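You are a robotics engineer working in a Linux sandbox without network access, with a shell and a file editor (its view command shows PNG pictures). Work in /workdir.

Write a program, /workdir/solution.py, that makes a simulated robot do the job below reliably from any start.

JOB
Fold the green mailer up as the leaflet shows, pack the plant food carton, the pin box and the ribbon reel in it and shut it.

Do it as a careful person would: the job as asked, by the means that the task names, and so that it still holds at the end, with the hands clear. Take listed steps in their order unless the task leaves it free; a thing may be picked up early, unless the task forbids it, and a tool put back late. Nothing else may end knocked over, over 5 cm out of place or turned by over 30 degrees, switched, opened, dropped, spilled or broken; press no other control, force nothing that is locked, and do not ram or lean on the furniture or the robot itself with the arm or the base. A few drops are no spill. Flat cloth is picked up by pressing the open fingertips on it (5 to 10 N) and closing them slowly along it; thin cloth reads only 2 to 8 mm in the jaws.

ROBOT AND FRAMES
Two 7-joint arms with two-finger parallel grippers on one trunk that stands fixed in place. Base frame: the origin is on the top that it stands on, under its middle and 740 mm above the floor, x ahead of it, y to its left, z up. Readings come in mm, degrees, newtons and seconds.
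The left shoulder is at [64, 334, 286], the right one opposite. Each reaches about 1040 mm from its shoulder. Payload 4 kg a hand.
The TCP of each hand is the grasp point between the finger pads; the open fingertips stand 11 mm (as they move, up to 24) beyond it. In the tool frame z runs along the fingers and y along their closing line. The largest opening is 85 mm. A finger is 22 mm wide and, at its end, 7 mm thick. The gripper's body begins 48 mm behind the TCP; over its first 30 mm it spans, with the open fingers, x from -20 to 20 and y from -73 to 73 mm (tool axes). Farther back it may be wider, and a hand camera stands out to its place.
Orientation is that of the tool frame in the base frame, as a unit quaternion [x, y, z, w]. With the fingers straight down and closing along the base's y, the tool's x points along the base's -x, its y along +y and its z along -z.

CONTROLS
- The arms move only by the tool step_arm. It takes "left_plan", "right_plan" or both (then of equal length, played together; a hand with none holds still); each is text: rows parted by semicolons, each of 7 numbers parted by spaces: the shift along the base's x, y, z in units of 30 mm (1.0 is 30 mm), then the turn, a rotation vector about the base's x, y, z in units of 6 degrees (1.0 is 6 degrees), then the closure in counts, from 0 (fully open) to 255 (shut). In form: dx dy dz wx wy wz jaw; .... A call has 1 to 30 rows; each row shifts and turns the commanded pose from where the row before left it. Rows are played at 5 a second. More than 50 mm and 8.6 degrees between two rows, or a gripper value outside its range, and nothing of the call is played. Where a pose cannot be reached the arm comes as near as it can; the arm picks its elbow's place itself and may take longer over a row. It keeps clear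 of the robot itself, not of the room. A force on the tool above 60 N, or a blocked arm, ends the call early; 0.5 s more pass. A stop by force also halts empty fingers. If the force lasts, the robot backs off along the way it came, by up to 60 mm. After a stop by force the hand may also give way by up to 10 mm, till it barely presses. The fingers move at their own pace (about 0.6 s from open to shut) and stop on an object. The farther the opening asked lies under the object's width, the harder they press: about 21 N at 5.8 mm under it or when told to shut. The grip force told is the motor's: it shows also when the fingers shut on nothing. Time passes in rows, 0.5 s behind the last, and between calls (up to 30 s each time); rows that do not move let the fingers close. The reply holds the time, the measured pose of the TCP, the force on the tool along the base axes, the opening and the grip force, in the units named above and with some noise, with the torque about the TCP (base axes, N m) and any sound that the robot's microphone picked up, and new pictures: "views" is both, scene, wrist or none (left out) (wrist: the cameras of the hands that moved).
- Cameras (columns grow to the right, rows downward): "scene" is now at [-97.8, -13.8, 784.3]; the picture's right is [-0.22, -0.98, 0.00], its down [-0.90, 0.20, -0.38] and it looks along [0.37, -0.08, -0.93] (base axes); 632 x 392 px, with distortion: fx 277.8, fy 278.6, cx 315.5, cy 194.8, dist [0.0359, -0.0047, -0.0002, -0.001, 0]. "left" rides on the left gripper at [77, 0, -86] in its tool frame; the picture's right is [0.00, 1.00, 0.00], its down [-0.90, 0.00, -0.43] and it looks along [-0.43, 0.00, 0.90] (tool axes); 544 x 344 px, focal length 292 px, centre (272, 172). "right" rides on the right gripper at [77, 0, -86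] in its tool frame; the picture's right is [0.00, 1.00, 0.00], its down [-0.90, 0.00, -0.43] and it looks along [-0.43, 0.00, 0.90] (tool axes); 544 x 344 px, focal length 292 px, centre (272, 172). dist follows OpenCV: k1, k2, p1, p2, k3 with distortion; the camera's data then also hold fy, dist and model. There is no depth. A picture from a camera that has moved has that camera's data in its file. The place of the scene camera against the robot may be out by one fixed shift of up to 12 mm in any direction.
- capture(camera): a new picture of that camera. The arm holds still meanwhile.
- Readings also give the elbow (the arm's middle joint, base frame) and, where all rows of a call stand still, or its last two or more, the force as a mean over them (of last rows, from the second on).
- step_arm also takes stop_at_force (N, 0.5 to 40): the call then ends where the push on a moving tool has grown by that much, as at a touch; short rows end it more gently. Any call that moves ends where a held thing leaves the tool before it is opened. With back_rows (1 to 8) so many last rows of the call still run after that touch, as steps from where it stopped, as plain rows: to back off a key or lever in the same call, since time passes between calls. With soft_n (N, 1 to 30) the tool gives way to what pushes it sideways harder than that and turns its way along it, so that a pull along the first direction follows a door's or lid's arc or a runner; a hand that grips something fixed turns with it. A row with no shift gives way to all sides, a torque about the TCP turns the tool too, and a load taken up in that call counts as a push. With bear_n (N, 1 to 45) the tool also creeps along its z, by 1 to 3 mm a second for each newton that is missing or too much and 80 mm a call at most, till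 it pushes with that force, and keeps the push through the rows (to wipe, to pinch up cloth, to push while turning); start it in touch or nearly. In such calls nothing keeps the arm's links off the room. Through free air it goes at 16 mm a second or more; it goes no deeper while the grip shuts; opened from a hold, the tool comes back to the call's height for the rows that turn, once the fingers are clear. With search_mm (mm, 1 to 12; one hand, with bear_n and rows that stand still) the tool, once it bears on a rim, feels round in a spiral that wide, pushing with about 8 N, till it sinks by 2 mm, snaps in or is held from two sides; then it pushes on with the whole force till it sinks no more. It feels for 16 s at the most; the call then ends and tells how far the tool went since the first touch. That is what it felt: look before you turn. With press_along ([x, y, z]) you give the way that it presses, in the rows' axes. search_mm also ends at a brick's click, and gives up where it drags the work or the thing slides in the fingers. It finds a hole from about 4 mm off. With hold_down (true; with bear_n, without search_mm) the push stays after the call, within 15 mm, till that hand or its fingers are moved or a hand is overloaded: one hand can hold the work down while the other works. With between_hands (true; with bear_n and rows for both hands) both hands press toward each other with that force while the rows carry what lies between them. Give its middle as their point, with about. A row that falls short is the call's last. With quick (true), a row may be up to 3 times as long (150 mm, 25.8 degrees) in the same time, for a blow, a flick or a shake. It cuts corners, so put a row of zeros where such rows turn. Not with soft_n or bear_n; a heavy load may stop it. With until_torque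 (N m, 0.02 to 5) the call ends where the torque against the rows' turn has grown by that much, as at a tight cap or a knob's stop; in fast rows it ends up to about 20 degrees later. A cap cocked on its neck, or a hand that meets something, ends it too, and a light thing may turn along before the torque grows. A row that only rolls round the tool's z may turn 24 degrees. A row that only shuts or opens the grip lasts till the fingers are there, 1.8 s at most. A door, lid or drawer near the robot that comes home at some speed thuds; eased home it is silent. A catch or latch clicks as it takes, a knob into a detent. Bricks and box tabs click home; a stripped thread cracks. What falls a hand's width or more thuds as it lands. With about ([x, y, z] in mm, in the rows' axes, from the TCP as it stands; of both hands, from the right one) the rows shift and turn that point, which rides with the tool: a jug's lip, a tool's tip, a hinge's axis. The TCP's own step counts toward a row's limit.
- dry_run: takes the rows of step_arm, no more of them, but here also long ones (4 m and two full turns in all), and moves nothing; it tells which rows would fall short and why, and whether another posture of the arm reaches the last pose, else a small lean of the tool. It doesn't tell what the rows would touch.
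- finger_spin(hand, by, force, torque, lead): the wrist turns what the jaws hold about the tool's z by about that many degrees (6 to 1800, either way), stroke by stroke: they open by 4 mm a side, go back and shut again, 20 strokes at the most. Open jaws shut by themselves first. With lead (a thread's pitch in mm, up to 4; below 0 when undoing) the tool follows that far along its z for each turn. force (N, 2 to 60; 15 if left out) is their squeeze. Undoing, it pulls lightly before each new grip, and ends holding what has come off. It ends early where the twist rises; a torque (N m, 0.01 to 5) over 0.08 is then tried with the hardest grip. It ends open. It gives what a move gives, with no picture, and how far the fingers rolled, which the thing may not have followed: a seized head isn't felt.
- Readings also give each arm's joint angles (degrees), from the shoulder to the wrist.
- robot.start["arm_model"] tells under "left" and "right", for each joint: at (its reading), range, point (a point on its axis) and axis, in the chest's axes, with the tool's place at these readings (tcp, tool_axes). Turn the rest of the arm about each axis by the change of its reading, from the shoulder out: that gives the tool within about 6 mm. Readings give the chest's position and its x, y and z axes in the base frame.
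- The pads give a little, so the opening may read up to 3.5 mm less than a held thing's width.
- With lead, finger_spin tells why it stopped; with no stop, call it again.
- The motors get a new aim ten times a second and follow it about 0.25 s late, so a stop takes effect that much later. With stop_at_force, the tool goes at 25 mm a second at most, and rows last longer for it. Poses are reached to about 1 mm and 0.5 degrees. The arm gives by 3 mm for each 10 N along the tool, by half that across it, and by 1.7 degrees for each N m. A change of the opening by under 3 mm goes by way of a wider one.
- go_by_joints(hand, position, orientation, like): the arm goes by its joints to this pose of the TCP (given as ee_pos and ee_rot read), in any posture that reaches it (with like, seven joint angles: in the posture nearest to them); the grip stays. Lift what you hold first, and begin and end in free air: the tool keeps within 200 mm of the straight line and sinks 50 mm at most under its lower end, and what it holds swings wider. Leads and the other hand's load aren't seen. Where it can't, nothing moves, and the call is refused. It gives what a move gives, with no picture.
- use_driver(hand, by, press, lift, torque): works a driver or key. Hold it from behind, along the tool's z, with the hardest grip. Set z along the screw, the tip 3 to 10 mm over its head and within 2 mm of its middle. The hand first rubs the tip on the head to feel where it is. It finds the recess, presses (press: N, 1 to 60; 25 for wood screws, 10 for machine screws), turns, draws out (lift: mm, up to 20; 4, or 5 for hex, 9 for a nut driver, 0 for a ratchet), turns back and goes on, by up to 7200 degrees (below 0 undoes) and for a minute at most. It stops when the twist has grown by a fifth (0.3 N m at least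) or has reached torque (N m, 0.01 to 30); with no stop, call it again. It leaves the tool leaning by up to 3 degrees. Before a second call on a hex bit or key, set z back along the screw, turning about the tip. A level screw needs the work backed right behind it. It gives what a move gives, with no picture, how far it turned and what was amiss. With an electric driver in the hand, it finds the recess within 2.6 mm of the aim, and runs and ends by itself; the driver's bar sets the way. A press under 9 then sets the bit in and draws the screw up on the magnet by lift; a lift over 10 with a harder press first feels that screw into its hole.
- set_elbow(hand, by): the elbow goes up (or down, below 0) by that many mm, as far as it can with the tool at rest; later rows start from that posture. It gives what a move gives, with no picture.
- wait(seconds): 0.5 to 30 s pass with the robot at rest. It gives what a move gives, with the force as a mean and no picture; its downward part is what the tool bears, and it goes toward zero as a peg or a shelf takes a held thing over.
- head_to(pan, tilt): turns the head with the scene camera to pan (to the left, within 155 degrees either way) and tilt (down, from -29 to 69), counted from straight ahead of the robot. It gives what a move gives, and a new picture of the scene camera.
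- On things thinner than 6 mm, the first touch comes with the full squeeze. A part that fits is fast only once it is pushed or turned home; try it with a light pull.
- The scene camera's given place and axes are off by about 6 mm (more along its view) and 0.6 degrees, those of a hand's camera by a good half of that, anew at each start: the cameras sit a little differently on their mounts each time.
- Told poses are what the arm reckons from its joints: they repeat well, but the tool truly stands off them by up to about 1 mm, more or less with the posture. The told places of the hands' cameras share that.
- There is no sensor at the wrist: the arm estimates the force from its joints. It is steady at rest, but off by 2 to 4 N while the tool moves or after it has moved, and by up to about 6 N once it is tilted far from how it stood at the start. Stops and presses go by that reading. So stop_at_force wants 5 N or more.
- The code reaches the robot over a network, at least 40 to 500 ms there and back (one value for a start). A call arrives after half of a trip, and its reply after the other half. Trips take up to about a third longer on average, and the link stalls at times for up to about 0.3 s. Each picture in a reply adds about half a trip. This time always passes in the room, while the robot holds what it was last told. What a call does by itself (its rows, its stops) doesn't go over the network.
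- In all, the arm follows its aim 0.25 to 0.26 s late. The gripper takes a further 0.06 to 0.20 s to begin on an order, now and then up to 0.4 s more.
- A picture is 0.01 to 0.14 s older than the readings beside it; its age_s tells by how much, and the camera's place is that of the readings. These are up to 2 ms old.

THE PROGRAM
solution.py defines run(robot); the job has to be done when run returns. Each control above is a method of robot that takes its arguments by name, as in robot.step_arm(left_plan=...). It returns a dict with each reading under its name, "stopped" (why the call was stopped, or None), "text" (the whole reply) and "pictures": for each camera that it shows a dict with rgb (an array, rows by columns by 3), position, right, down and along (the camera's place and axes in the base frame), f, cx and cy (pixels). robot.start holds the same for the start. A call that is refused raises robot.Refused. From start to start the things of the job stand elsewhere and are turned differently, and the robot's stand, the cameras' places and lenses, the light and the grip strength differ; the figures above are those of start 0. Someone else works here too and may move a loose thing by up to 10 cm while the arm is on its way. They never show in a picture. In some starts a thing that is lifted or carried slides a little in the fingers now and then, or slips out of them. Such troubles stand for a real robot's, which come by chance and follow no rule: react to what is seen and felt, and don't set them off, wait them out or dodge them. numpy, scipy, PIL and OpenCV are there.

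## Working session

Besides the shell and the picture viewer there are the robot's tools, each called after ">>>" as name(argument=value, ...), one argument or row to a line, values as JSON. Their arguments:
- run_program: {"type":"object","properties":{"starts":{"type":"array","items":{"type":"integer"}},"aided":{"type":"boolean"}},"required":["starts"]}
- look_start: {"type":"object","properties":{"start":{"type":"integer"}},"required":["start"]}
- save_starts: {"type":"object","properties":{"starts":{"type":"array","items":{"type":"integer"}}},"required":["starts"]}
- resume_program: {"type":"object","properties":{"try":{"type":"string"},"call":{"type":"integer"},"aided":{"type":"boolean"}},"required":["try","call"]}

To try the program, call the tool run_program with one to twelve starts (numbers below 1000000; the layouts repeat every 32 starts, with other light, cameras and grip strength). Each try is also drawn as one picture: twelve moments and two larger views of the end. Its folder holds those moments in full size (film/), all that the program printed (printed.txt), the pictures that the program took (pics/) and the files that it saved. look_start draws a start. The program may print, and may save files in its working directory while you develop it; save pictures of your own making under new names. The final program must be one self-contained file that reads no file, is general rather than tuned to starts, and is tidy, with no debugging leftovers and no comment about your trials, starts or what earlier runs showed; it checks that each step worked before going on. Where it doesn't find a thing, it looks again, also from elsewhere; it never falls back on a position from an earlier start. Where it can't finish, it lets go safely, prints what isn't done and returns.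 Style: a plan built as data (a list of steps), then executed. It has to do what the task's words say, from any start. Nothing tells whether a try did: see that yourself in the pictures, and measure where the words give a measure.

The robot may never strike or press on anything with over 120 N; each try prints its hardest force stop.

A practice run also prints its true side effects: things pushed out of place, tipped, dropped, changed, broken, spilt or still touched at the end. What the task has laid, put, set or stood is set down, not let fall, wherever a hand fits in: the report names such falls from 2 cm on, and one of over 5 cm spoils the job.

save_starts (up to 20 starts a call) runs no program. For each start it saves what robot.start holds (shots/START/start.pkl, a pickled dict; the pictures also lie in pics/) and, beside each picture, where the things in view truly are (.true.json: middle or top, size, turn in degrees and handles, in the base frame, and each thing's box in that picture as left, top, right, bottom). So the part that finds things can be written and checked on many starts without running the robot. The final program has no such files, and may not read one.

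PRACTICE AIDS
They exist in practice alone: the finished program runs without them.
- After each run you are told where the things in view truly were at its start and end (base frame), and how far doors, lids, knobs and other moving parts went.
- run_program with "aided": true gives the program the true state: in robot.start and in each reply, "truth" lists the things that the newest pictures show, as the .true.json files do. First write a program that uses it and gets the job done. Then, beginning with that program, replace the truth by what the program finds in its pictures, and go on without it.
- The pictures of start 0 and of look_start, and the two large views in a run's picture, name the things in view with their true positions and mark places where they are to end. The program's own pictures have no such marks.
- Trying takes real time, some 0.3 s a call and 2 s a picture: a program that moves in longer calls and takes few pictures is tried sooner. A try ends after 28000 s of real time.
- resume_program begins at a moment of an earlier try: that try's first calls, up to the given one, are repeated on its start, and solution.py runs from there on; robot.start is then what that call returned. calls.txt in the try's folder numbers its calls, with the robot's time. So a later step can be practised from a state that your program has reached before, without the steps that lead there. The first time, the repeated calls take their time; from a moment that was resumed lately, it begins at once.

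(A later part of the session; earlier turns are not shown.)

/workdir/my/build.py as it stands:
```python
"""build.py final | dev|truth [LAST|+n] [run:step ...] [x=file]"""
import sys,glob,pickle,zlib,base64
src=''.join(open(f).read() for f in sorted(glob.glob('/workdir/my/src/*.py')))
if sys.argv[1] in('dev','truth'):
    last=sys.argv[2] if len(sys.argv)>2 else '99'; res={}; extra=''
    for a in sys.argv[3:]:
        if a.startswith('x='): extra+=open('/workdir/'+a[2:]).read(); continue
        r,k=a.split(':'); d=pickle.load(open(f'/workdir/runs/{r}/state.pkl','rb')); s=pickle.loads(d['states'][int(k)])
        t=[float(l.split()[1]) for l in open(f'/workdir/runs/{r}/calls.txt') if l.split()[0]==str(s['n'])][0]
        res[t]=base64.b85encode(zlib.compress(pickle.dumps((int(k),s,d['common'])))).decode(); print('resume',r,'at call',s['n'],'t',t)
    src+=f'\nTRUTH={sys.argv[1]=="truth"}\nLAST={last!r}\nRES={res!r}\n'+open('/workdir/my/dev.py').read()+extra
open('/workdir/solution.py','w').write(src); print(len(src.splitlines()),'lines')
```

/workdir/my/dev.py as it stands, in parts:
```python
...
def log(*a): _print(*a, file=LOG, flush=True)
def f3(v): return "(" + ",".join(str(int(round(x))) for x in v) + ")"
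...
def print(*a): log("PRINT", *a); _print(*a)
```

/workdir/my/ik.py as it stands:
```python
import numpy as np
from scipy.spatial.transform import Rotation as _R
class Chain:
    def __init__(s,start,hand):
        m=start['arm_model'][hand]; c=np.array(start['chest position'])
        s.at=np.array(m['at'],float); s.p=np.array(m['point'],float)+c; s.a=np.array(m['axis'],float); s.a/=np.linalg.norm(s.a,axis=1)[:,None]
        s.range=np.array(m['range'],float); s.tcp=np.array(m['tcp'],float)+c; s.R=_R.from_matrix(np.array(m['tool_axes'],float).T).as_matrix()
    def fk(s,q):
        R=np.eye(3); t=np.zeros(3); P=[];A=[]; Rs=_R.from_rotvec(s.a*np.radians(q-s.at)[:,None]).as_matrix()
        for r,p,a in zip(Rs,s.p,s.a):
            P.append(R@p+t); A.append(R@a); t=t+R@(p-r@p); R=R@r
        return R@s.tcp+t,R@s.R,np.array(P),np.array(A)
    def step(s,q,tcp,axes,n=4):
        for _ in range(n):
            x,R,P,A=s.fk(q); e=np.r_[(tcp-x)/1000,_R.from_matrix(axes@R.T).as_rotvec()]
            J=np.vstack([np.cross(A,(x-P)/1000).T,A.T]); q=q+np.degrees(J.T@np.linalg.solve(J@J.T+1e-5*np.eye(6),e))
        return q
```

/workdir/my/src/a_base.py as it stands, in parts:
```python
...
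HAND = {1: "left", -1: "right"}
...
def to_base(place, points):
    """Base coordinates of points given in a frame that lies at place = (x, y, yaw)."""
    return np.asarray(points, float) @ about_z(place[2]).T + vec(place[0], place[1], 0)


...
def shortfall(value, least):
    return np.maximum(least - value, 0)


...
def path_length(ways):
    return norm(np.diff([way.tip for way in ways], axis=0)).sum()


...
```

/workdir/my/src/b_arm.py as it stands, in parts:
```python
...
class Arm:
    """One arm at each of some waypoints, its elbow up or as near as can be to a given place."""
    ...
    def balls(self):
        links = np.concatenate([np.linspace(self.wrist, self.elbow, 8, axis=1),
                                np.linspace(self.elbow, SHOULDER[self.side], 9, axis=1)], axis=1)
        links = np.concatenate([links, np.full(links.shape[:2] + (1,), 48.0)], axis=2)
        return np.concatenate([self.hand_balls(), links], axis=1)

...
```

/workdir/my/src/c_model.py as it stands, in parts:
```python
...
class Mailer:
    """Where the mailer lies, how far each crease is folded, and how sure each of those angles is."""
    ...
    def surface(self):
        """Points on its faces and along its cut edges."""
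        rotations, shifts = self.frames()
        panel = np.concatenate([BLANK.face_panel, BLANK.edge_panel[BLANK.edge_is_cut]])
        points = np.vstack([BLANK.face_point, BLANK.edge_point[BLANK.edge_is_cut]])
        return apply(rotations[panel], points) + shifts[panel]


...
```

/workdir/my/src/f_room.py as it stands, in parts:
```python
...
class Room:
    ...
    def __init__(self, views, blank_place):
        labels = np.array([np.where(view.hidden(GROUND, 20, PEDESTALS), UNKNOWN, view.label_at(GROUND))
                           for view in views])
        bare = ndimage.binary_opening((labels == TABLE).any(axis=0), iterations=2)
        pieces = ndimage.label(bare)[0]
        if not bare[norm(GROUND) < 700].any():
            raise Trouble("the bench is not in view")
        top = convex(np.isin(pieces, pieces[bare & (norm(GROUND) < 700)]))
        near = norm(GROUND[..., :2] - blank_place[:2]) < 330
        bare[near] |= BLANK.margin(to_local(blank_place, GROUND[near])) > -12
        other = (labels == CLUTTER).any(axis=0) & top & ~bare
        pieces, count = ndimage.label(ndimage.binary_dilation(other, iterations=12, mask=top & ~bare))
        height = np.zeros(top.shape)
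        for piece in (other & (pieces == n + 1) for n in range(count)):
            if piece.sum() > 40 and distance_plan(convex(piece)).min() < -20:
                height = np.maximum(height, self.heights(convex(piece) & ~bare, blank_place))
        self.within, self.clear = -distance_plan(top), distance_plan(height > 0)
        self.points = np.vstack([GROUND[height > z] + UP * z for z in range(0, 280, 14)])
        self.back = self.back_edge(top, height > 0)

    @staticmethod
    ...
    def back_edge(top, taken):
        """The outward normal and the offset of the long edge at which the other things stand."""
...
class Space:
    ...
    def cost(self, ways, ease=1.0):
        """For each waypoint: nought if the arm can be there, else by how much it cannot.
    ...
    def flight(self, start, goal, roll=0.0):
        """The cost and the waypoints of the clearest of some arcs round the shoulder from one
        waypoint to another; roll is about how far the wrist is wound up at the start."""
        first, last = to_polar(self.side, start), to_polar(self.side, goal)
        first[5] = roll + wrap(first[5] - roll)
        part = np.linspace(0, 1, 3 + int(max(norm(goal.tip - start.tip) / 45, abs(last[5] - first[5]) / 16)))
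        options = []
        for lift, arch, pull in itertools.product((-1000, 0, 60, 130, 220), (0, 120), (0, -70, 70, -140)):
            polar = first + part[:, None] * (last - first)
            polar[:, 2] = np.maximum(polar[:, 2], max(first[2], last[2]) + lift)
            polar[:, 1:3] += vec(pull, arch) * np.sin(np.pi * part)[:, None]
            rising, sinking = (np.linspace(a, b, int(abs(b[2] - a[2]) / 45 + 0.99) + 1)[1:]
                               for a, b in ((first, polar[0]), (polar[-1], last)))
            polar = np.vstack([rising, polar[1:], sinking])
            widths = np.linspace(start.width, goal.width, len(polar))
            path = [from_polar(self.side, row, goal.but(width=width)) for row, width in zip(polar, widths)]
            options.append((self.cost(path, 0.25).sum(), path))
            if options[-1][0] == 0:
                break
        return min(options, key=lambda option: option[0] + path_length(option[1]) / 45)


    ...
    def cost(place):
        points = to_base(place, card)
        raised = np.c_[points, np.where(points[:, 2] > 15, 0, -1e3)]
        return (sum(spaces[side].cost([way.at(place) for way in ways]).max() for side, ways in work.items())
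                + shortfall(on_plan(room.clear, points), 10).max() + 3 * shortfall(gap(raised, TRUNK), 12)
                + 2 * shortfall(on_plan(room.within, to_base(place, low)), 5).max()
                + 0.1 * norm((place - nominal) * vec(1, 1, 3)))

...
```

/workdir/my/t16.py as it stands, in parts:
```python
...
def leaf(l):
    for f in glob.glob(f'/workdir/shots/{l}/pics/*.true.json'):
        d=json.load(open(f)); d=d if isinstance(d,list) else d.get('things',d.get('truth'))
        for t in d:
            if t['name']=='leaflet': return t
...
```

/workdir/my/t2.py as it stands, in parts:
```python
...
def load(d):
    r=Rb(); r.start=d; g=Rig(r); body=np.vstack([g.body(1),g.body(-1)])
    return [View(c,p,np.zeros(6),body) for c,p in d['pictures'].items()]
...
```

```bash
cd /workdir && cat my/sim.py | cut -c1-220; python3 - <<'EOF'
import json,glob
for l in (4,6,21,22,26):
    for f in glob.glob(f'/workdir/shots/{l}/pics/000_scene.true.json'):
        d=json.load(open(f)); d=d if isinstance(d,list) else d.get('things',d.get('truth'))
        print(l,[t for t in d if t['name']=='leaflet'])
EOF
```

```text
"""offline stand-in with drawn pictures: sim.py [-v] starts..."""
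import sys,glob,json,os,pickle,time
os.makedirs('/tmp/sim',exist_ok=True); os.chdir('/tmp/sim')
exec(''.join(open(f).read() for f in sorted(glob.glob('/workdir/my/src/*.py')))+'\nTRUTH=True\nLAST="99"\nRES=None\n'+open('/workdir/my/dev.py').read())
exec(open('/workdir/my/ik.py').read())
COL={YELLOW:(215,175,40),PURPLE:(130,60,160),PINK:(235,120,160)}
CAM=np.array([[0,1,0],[-0.9026,0,-0.4305],[-0.4305,0,0.9026]])
def RESULT(step):
    f=step.action.__name__; s=step.arguments[0] if step.arguments else 0
    if s not in (1,-1): return {}
    return {'fold_front_wall':{'front wall':85},'fold_front_ear':{part(s,'front ear'):92},'crease_inner_wall':{part(s,'inner wall'):27},'fold_back_ear':{part(s,'back ear'):90},
      'raise_back_wall':{'back wall':86},'fold_side':dict.fromkeys(SIDE_WALL[s],90),'fold_wing':{part(s,'wing'):96},'fold_tuck':{'tuck':41},'shut_lid':{'lid':94,'tuck':85}}.get(f,{})
class Fake:
    class Refused(Exception): pass
    def __init__(s,st):
        s.start=pickle.load(open(f'/workdir/shots/{st}/start.pkl','rb')); s.s=dict(s.start); T={}
        for c in ['scene','left','right']:
            for t in json.load(open(f'/workdir/shots/{st}/pics/000_{c}.true.json'))['things']:
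                if 'yaw' in t and 'centre' in t: T[t['name']]=vec(*t['centre'][:2],t['yaw'])
        if st==11: T['ribbon reel']=vec(149,-580,0)
        if st==17: T['plant food carton']=vec(250,480,20)
        s.m=Mailer(T['green mailer']); s.g={g:[T[g.name],0.] for g in GOODS}; rig=Rig(s); s.w=dict(rig.aim); s.held={}; s.worst={}; s.pinch=None
        V=[View(c,s.start['pictures'][c],np.zeros(6),np.vstack([rig.body(1),rig.body(-1)])) for c in('scene','left','right')]; s.room=Room(V,s.m.place)
        s.scene=pickle.load(open('/workdir/runs/041_start29/survey.pkl','rb'))['pictures']['scene']; s.q={k:rig.reading(k,'joint angles') for k in HAND}; s.ch={k:Chain(s.start,h) for k,h in HAND.items()}; s.clicks=0; s.n
    def truth(s):
        return [dict(name='green mailer',centre=[*s.m.place[:2],2],yaw=wrap(s.m.place[2]))]+[dict(name=g.name,centre=[*p[:2],z+8],yaw=p[2]) for g,(p,z) in s.g.items()]+[dict(name=my_name(n),now=s.m[n]) for n in PANELS]
    def capture(s,camera):
        if camera=='scene': p=dict(s.scene)
        else:
            w=s.w[1 if camera=='left' else -1]; r,d,a=CAM@w.axes.T; p=dict(s.start['pictures'][camera],position=w.tcp+w.axes@vec(77,0,-86),right=r,down=d,along=a)
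        v=View(camera,p,np.zeros(6),None); im=np.full((p['rgb'].shape[0]*3,p['rgb'].shape[1]*3,3),70,np.uint8)
        def hull(P,c):
            q=v.project(P); q=q[q[:,0]>-999]
            if len(q)>2: cv2.fillConvexPoly(im,cv2.convexHull(np.rint(q*3+1).astype(np.int32)),c)
        hull(GROUND[s.room.within>0],(200,178,138)); L,n=ndimage.label(s.room.clear<0)
        for k in range(n): hull(GROUND[L==k+1],(225,225,220))
        R,S=s.m.frames()
        for i,pn in enumerate(PANELS.values()):
            o=np.array(pn.outline,float); o=np.linspace(o,np.roll(o,1,0),6).reshape(-1,2); hull(np.vstack([np.c_[o,np.full(len(o),z)] for z in(0,3)])@R[i].T+S[i],(75,140,85))
        for g,(pl,z) in sorted(s.g.items(),key=lambda x:x[1][1]):
            P=to_base(pl,g.rim()[0] if g.is_round else np.array([(a*g.length/2,b*g.width/2,c) for a in(1,-1) for b in(1,-1) for c in(0,16)]))+UP*z; c=P.mean(0)+UP*8
            if range_to_card((R,S),v.eye,c[None])[0]>norm(c-v.eye)-2: hull(P,COL[g.colour])
        return dict(stopped=None,truth=s.truth(),pictures={camera:dict(p,rgb=cv2.resize(im,None,fx=1/3,fy=1/3,interpolation=cv2.INTER_AREA))})
    def wait(s,seconds): return dict(s.s,stopped=None)
    def head_to(s,pan,tilt): return {**s.s,**s.capture('scene')}
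    def go_by_joints(s,hand,position,orientation,like):
        k=1 if hand=='left' else -1; q=s.ch[k].step(np.array(like),np.array(position),Rotation.from_quat(orientation).as_matrix(),12); s.nj+=1
        dev=max(norm(s.ch[k].fk(x)[0]-position) for x in np.linspace(s.q[k],q,7)); s.q[k]=q; s.s['clock']+=2
        if dev>12: s.worst[f'{s.n}dev']=round(dev)
        s.s.update({hand+'_elbow':s.ch[k].fk(q)[2][3],hand+'_joint angles':q}); return dict(s.s,stopped=None,truth=s.truth())
    def step_arm(s,left_plan=None,right_plan=None,stop_at_force=None):
        job=D['job']; P={k:np.array([r.split() for r in t.split(';')],float) for k,t in((1,left_plan),(-1,right_plan)) if t}; stack=[f.name for f in traceback.extract_stack()]
        W={k:[] for k in HAND}; width={k:s.s[HAND[k]+'_grip_width'] for k in HAND}
        for i in range(len(next(iter(P.values())))):
            old=dict(s.w)
            for k,rows in P.items():
                r=rows[i]; assert norm(r[:3])*30<50 and norm(r[3:6])*6<8.6; A=turn(r[3:6]*6)@s.w[k].axes; tcp=s.w[k].tcp+r[:3]*30; w=(255-r[6])/3
                for g,(pl,z) in s.g.items():
                    if w==0 and width[k]>g.width and norm(tcp-vec(*pl[:2],z+22))<18: s.held[k]=(g,Way(tcp+A[:,2]*finger_overhang(g.width)-UP*z,A).seen_from(pl))
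                if k in s.held and w>0: del s.held[k]
                if k in s.held: w=s.held[k][0].width
                s.w[k]=Way(tcp+A[:,2]*finger_overhang(w),A,w,1,k in s.held); width[k]=w
                if k in s.held: g,loc=s.held[k]; s.g[g]=[place_under(s.w[k],loc),s.w[k].tip[2]-loc.tip[2]]
                if 'carry' in stack and not {'take_hold','let_go','travel'}&set(stack): s.m.place=place_under(s.w[k],old[k].seen_from(s.m.place))
            if 'drag' in stack and all(w.tip[2]<5 for w in[*old.values(),*s.w.values()]):
                a,b=[(w[1].tip+w[-1].tip)/2 for w in(old,s.w)]; d=0.55*wrap(np.diff([bearing(*(w[1].tip-w[-1].tip)[1::-1]) for w in(old,s.w)])[0])
                s.m.place=vec(*(a+0.8*(b-a)+about_z(d)@(vec(*s.m.place[:2],0)-a))[:2],s.m.place[2]+d)
            for k in HAND: W[k].append(s.w[k])
            s.s['clock']+=max(0.2,max(norm(r[i,:3])*30/25 for r in P.values())) if stop_at_force else 0.2
        s.s['clock']+=0.9
        for k,h in HAND.items():
            w=s.w[k]
            for x in W[k] if k in P else []:
                s.q[k]=s.ch[k].step(s.q[k],x.tcp,x.axes,3); lim=np.max([s.ch[k].range[:,0]-s.q[k],s.q[k]-s.ch[k].range[:,1]],axis=0); e=s.ch[k].fk(s.q[k])[2][3]
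                if lim.max()>0: key=f'{s.n}q{lim.argmax()+1}{h[0]}'; s.worst[key]=max(s.worst.get(key,0),round(lim.max()))
                if (b:=70-(s.room.back[1]-e@s.room.back[0]))>0: key=f'{s.n}elbow'; s.worst[key]=max(s.worst.get(key,0),round(b))
            s.s.update({h+'_ee_pos':w.tcp,h+'_ee_rot':Rotation.from_matrix(w.axes).as_quat(),h+'_grip_width':max(w.width,6*('take_hold' in stack)),h+'_gripper_force':20*('take_hold' in stack),h+'_elbow':s.ch[k].fk(s.q[k]
        c={'gap':-gap(Arm(1,W[1]).balls(),Arm(-1,W[-1]).balls()).min()}
        for k in P:
            st=Arm(k,W[k]).strain(); c['strain']=max(c.get('strain',0),st.max()); c['room']=max(c.get('room',0),(Space(s.room,k).cost(W[k])-st).max()-8)
            if 'travel' in stack: card=s.m.surface(); c['card']=max(c.get('card',0),-gap(Arm(k,W[k]).balls(),np.c_[card,np.zeros(len(card))]).min())
        for n,x in c.items():
            if x>2: key=f'{s.n}{n}'+'T'*('travel' in stack); s.worst[key]=max(s.worst.get(key,0),round(x)); log('   !',key,round(x))
        heard=None
        if 'follow' in stack and s.todo is not None:
            for n,a in s.todo.items(): s.m.expect(n,a)
            s.todo=None; heard='click, click'
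        return dict(s.s,stopped=None,truth=s.truth(),heard=heard)
Rig.press=lambda *a:None
Rig.can_reach=lambda *a:True
_acc=Job.accomplish
def wrapped(job,step):
    f=job.rig.robot; f.n=PLAN.index(step); f.todo=RESULT(step); return _acc(job,step)
Job.accomplish=wrapped
if __name__=='__main__':
    for st in map(int,sys.argv[1:]):
        LOG=open(f'log{st}.txt','w'); D.update(n=0,T={},P={},looks=[],states={}); f=Fake(st); t0=time.time()
        try: run(f)
        except Exception: traceback.print_exc()
        _print(st,'step',f.n,'calls',D['n'],'J',f.nj,'t',round(f.s['clock']),'cpu',round(time.time()-t0),'parks',open(f'log{st}.txt').read().count('clear_bench/park |'),f.worst,flush=True)
4 [{'name': 'leaflet', 'centre': [522.0, 275.0, 133.0], 'size': [420.0, 193.0, 265.0], 'yaw': -83.0, 'tilt': 0, 'foot_top_z': [0.0, 265.0], 'box': [149, 0, 313, 115]}]
6 [{'name': 'leaflet', 'centre': [554.0, -148.0, 133.0], 'size': [420.0, 193.0, 265.0], 'yaw': -102.0, 'tilt': 0, 'foot_top_z': [0.0, 265.0], 'box': [267, 24, 415, 135]}]
21 [{'name': 'leaflet', 'centre': [572.0, -96.0, 133.0], 'size': [420.0, 193.0, 265.0], 'yaw': -47.0, 'tilt': 0, 'foot_top_z': [0.0, 265.0], 'box': [33, 71, 181, 247]}]
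22 [{'name': 'leaflet', 'centre': [569.0, -25.0, 133.0], 'size': [420.0, 193.0, 265.0], 'yaw': -90.0, 'tilt': 0, 'foot_top_z': [0.0, 265.0], 'box': [186, 16, 345, 144]}]
26 [{'name': 'leaflet', 'centre': [551.0, -139.0, 133.0], 'size': [420.0, 193.0, 265.0], 'yaw': -43.0, 'tilt': 0, 'foot_top_z': [0.0, 265.0], 'box': [121, 41, 231, 200]}]
```

```bash
cd /workdir && python3 - <<'EOF'
import sys; sys.path.insert(0,'/workdir/my'); from ed import *
sub('sim',"        s.m=Mailer(T['green mailer']);","""        s.leaf=None
        if 'leaflet' in T:
            L=np.array([(x,-96.5+193*u,265*u) for x in np.linspace(-210,210,60) for u in np.linspace(0,1,45)]); s.leaf=cKDTree(to_base(T['leaflet'],L))
        s.m=Mailer(T['green mailer']);""")
sub('sim',"        for n,x in c.items():\n","""        if s.leaf:
            for k in P:
                b=Arm(k,W[k]).balls(); d=s.leaf.query(b[...,:3])[0]-b[...,3]; c['leaf']=max(c.get('leaf',-99),12-d.min())
                if d.min()<10: i,j=np.unravel_index(d.argmin(),d.shape); log('   leaf',HAND[k],'row',i,'of',len(d),'ball',j,f3(b[i,j]),round(d.min()))
            c['cardleaf']=12-s.leaf.query(s.m.surface())[0].min()
        for n,x in c.items():
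""")
EOF
for s in "4 6" "21 22" "26 29" "7 8" "10 11" "14 15" "17 20" "24 28"; do (OMP_NUM_THREADS=1 python3 my/sim.py $s 2>&1 | tail -3) & done; wait; grep -B1 "   leaf" /tmp/sim/log26.txt /tmp/sim/log21.txt /tmp/sim/log4.txt -h | cut -c1-150 | grep -v "^--" | head -70
```

```text
10 step 24 calls 386 J 30 t 671 cpu 94 parks 2 {'2gapT': 5, '13leaf': 5}
11 step 24 calls 378 J 32 t 679 cpu 87 parks 1 {}
4 step 24 calls 389 J 29 t 688 cpu 93 parks 2 {}
6 step 24 calls 400 J 31 t 709 cpu 101 parks 3 {'18leafT': 10}
21 step 24 calls 372 J 21 t 661 cpu 110 parks 1 {'2strainT': 5, '2strain': 3, '11cardleaf': 9, '11cardleafT': 9, '12cardleafT': 9, '12cardleaf': 9, '13cardleafT': 9, '13leaf': 10, '13cardleaf': 9, '14leaf': 12, '16leafT': 8, '17leafT': 5}
22 step 24 calls 399 J 29 t 692 cpu 88 parks 3 {'17leafT': 11}
14 step 24 calls 387 J 29 t 671 cpu 100 parks 2 {}
15 step 24 calls 388 J 29 t 679 cpu 99 parks 2 {'2gapT': 3}
24 step 24 calls 380 J 23 t 650 cpu 106 parks 2 {'0strainT': 12, '0roomT': 29, '2strain': 7}
28 step 24 calls 387 J 30 t 677 cpu 98 parks 2 {'0cardleafT': 6, '1cardleafT': 6, '1cardleaf': 6, '2cardleafT': 6, '2gapT': 3}
17 step 24 calls 386 J 27 t 685 cpu 110 parks 2 {'0cardleafT': 7, '1cardleafT': 7, '1cardleaf': 7, '1leafT': 19, '2leafT': 6, '2cardleafT': 7, '18leaf': 11}
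20 step 24 calls 395 J 26 t 674 cpu 96 parks 3 {}
7 step 24 calls 394 J 33 t 698 cpu 108 parks 2 {'2gapT': 2}
8 step 24 calls 391 J 32 t 683 cpu 99 parks 2 {'18leafT': 6}
26 step 24 calls 391 J 23 t 693 cpu 130 parks 2 {'2strain': 6, '2cardleaf': 10, '2cardleafT': 10, '3cardleafT': 7, '3cardleaf': 7, '3leaf': 18, '8leafT': 10, '8room': 39, '8leaf': 27, '11cardleaf': 8, '11cardleafT': 8, '12cardleafT': 8, '12cardleaf': 8, '13cardleafT': 8, '13room': 73, '13leaf': 35, '13cardleaf': 8, '14cardleaf': 8, '14cardleafT': 8, '14leaf': 36, '14room': 52, '15leaf': 12, '17leafT': 8, '18leafT': 5}
29 step 24 calls 398 J 35 t 702 cpu 86 parks 2 {'0cardleafT': 3, '1cardleafT': 3, '1cardleaf': 3, '2cardleafT': 3, '2leaf': 4, '13leaf': 14}
77 t160 ld_front_wall/bend/lift/travel/fly | r (-22,-144,100) F(0,0,0) w0 >   
   leaf right row 6 of 11 ball 5 (346,-74,15,12) -6
78 t163 fold_front_wall/bend/lift | r (-22,-132,-2) F(0,0,0) w0 >  FW=85  {'heard': 'click, click'}
   leaf right row 0 of 11 ball 5 (329,-76,15,12) 4
== 8 set the front wall upright (call 130, cpu 22)
   leaf left row 4 of 5 ball 11 (407,26,208,26) 2
131 t264 right_front_wall/travel/fly | l (75,-122,100) F(0,0,0) w0 >   
   leaf left row 2 of 8 ball 11 (407,26,152,26) -15
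192 t364 fold_side/travel/fly | l (246,8,103) F(0,0,0) w0 >   
   leaf left row 17 of 18 ball 13 (413,35,193,25) -12
193 t369 fold_side | l (96,8,82) F(0,0,0) w76 >  [90.0 90.0 90.0 tabX 86.2 z 2.5]  {'heard': 'click, click'}
   leaf left row 0 of 3 ball 13 (414,15,180,25) -12
194 t370 fold_side | l (68,8,69) F(0,0,0) w58 >  [90.0 90.0 90.0 tabX 86.2 z 2.5]  
   leaf left row 1 of 3 ball 13 (416,6,168,25) -15
195 t372 fold_side | l (69,8,46) F(0,0,0) w57 >  [90.0 90.0 90.0 tabX 86.2 z 2.5]  
   leaf left row 6 of 7 ball 11 (402,-50,96,26) -17
196 t374 fold_side | l (90,8,21) F(0,0,0) w14 >  [90.0 90.0 90.0 tabX 86.2 z 2.5]  
   leaf left row 0 of 4 ball 11 (402,-50,100,26) -15
197 t376 fold_side | l (90,8,25) F(0,0,0) w8 >  [90.0 90.0 90.0 tabX 86.2 z 2.5]  
   leaf left row 3 of 13 ball 11 (402,-50,85,26) -23
198 t379 fold_side | l (90,8,-3) F(0,0,0) w8 >  [90.0 90.0 90.0 tabX 86.2 z 2.5]  
   leaf left row 1 of 10 ball 11 (402,-50,86,26) -23
204 t385 fold_side/seat_sides/travel/fly | l (89,-20,103) F(0,0,0) w0 >  [90.0 90.0 90.0 tabX 86.2 z 2.5]  
   leaf left row 6 of 7 ball 11 (421,-51,155,26) 7
217 t399 carry/take_hold/travel/fly | l (90,-25,100) F(0,0,0) w30 >   
   leaf left row 1 of 2 ball 11 (411,-50,125,26) -5
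218 t403 carry/take_hold | l (90,-5,45) F(0,0,0) w30 >   
   leaf left row 5 of 6 ball 11 (411,-50,122,26) -7
219 t405 carry/take_hold | l (90,-5,41) F(0,0,0) w6 >   
   leaf left row 2 of 12 ball 11 (399,-7,122,26) -24
235 t436 fold_side | r (-90,8,25) F(0,0,0) w8 >  [90.0 90.0 90.0 tabX 86.2 z 2.5]  
   leaf right row 8 of 13 ball 11 (353,-58,72,26) 0
236 t440 fold_side | r (-90,8,-3) F(0,0,0) w8 >  [90.0 90.0 90.0 tabX 86.2 z 2.5]  
   leaf right row 0 of 10 ball 11 (353,-58,79,26) 4
281 t512 ck/transfer/pick/close_on/close_on | r (-624,-278,29) F(0,0,0) w45 >  @pin=519,-592,33,4,0  
   leaf right row 28 of 30 ball 22 (362,-35,111,26) 4
298 t544 ck/transfer/pick/close_on/close_on | r (-494,-309,28) F(0,0,0) w54 >  @rib=550,-462,33,124,0  
   leaf right row 22 of 28 ball 22 (359,-41,107,26) 7
178 t344 fold_side/travel/fly | l J (0,0,0) q(26,27,16,122,-43,55,25) like(26,15,-43,25) >   
   leaf left row 13 of 18 ball 11 (408,71,163,26) 7
183 t355 fold_side | l (90,8,25) F(0,0,0) w8 >  [90.0 90.0 90.0 tabX 86.2 z 2.5]  
   leaf left row 8 of 13 ball 11 (421,-49,72,26) 2
184 t359 fold_side | l (90,8,-3) F(0,0,0) w8 >  [90.0 90.0 90.0 tabX 86.2 z 2.5]  
   leaf left row 0 of 10 ball 11 (421,-49,79,26) 6
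205 t384 carry/take_hold | l (90,-5,41) F(0,0,0) w6 >   
   leaf left row 5 of 12 ball 11 (396,36,122,26) 0
247 t450 ck/transfer/pick/close_on/close_on | r (-583,-309,28) F(0,0,0) w50 >  @pla=549,-551,33,-20,0  
   leaf right row 19 of 30 ball 22 (495,-112,92,26) 4
264 t485 ck/transfer/pick/close_on/close_on | r (-707,-220,28) F(0,0,0) w45 >  @pin=460,-675,33,-77,0  
   leaf right row 24 of 30 ball 22 (477,-91,98,26) 7
```

```bash
cd /workdir && python3 - <<'EOF'
import sys; sys.path.insert(0,'/workdir/my'); from ed import *
sub('f','''        self.back = self.back_edge(top, height > 0)
''','''        self.tree = cKDTree(self.points)
        self.back = self.back_edge(top, height > 0)

    def nearness(self, balls):
        """By how much, summed over the poses, an arm's balls miss giving the things a wide berth."""
        free = self.tree.query(balls[..., :3], distance_upper_bound=100)[0] - balls[..., 3]
        return shortfall(free.min(axis=1), 45).sum()
''')
sub('f','''            options.append((self.cost(path, 0.25).sum(), path))
            if options[-1][0] == 0:
                break
        return min(options, key=lambda option: option[0] + path_length(option[1]) / 45)
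''','''            cost, nearness = self.cost(path, 0.25).sum(), self.room.nearness(Arm(self.side, path).balls())
            options.append((cost + nearness / 8 + path_length(path) / 45, cost, path))
            if cost + nearness == 0:
                break
        return min(options, key=lambda option: option[0])[1:]
''')
EOF
nproc; for s in "4 6 21 22" "26 29 7 8" "10 11 14 15" "17 20 24 28"; do (OMP_NUM_THREADS=1 python3 my/sim.py $s 2>&1 | tail -4 | sed "s/'[0-9]*cardleafT*': [0-9]*,* *//g") & done; wait; grep -B1 "   leaf" /tmp/sim/log{4,6,22,17,8,10,29}.txt | cut -c10-170 | grep -v "^--" | head -70
```

```text
2
4 step 24 calls 389 J 29 t 688 cpu 47 parks 2 {}
6 step 24 calls 401 J 31 t 710 cpu 49 parks 3 {}
21 step 24 calls 372 J 21 t 662 cpu 48 parks 1 {'2strainT': 5, '2strain': 3, '13leaf': 10, '14leaf': 12}
22 step 24 calls 399 J 29 t 692 cpu 54 parks 3 {}
17 step 24 calls 386 J 27 t 685 cpu 51 parks 2 {'18leaf': 11}
20 step 24 calls 395 J 26 t 675 cpu 58 parks 3 {}
24 step 24 calls 380 J 23 t 650 cpu 54 parks 2 {'0strainT': 12, '0roomT': 29, '2strain': 7}
28 step 24 calls 387 J 30 t 677 cpu 37 parks 2 {'2gapT': 3}
10 step 24 calls 386 J 30 t 671 cpu 49 parks 2 {'2gapT': 5, '13leaf': 5}
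11 step 24 calls 378 J 32 t 679 cpu 49 parks 1 {}
14 step 24 calls 387 J 29 t 671 cpu 52 parks 2 {}
15 step 24 calls 386 J 27 t 674 cpu 53 parks 2 {'2gapT': 3}
26 step 24 calls 387 J 19 t 687 cpu 74 parks 2 {'2strain': 6, '3leaf': 18, '8leafT': 10, '8room': 39, '8leaf': 27, '13room': 73, '13leaf': 35, '14leaf': 36, '14room': 52, '15leaf': 12}
29 step 24 calls 395 J 32 t 696 cpu 64 parks 2 {'2leaf': 4, '13leaf': 14}
7 step 24 calls 394 J 33 t 698 cpu 59 parks 2 {'2gapT': 2}
8 step 24 calls 391 J 32 t 682 cpu 27 parks 2 {}
log17.txt-  GOOD ribbon reel (460,-133,0) (460,-133,-57)
log17.txt:   leaf right row 3 of 4 ball 7 (460,-74,69,18) 1

log17.txt-  GRASP ribbon reel right (460,-133,4) (26,446,4,0,0,-26)
log17.txt:   leaf right row 0 of 1 ball 7 (460,-74,45,18) 3

log17.txt-292 t534 ck/transfer/pick/close_on/close_on | r (-165,-220,3) F(0,0,0) w82 >   
log17.txt:   leaf right row 0 of 6 ball 8 (460,-82,66,20) 7

log10.txt-190 t350 fold_side | l (90,8,25) F(0,0,0) w8 >  [90.0 90.0 90.0 tabX 86.2 z 2.5]  
log10.txt:   leaf left row 8 of 13 ball 11 (421,-49,72,26) 7

log29.txt-59 t123 slide_blank/drag | l (80,-131,4) F(0,0,0) w0 | r (-26,-10,4) F(0,0,0) w0 >  @gre=184,-39,2,98,0  
log29.txt:   leaf left row 6 of 11 ball 11 (383,38,85,26) 8

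log29.txt-197 t367 fold_side | l (90,8,25) F(0,0,0) w8 >  [90.0 90.0 90.0 tabX 86.2 z 2.5]  
log29.txt:   leaf left row 8 of 13 ball 11 (409,-36,72,26) -2

log29.txt-198 t371 fold_side | l (90,8,-3) F(0,0,0) w8 >  [90.0 90.0 90.0 tabX 86.2 z 2.5]  
log29.txt:   leaf left row 0 of 10 ball 11 (409,-36,79,26) 2
```

```bash
cd /workdir && (for s in "0 1 2 3 5 9 12 13" "16 18 19 23 25 27 30 31"; do (OMP_NUM_THREADS=1 python3 my/sim.py $s 2>&1 | tail -8 | sed "s/'[0-9]*cardleafT*': [0-9]*,* *//g") & done; wait); python3 my/build.py final
```

```text
0 step 24 calls 382 J 33 t 675 cpu 17 parks 2 {'0strainT': 4}
1 step 24 calls 372 J 29 t 628 cpu 17 parks 2 {'0strainT': 13, '0roomT': 47}
2 step 24 calls 367 J 24 t 614 cpu 17 parks 2 {'0strainT': 5}
3 step 24 calls 378 J 28 t 661 cpu 17 parks 2 {'0strainT': 2}
5 step 24 calls 393 J 39 t 693 cpu 20 parks 2 {}
9 step 24 calls 382 J 24 t 649 cpu 18 parks 3 {'1strain': 4, '1strainT': 7}
12 step 24 calls 373 J 29 t 634 cpu 17 parks 2 {}
13 step 24 calls 364 J 20 t 611 cpu 19 parks 2 {'0strainT': 2, '2strain': 4}
16 step 24 calls 388 J 27 t 665 cpu 21 parks 3 {}
18 step 24 calls 385 J 36 t 676 cpu 20 parks 2 {}
19 step 24 calls 378 J 32 t 656 cpu 17 parks 2 {}
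23 step 24 calls 369 J 24 t 638 cpu 38 parks 2 {'1room': 72, '1strainT': 7, '1roomT': 73}
25 step 24 calls 385 J 39 t 681 cpu 19 parks 2 {'1strainT': 4, '2strain': 3}
27 step 24 calls 363 J 20 t 609 cpu 20 parks 2 {'0strainT': 11, '0roomT': 18}
30 step 24 calls 372 J 27 t 633 cpu 18 parks 2 {}
31 step 24 calls 381 J 22 t 641 cpu 21 parks 3 {'0strainT': 15, '0roomT': 65}
2034 lines
```

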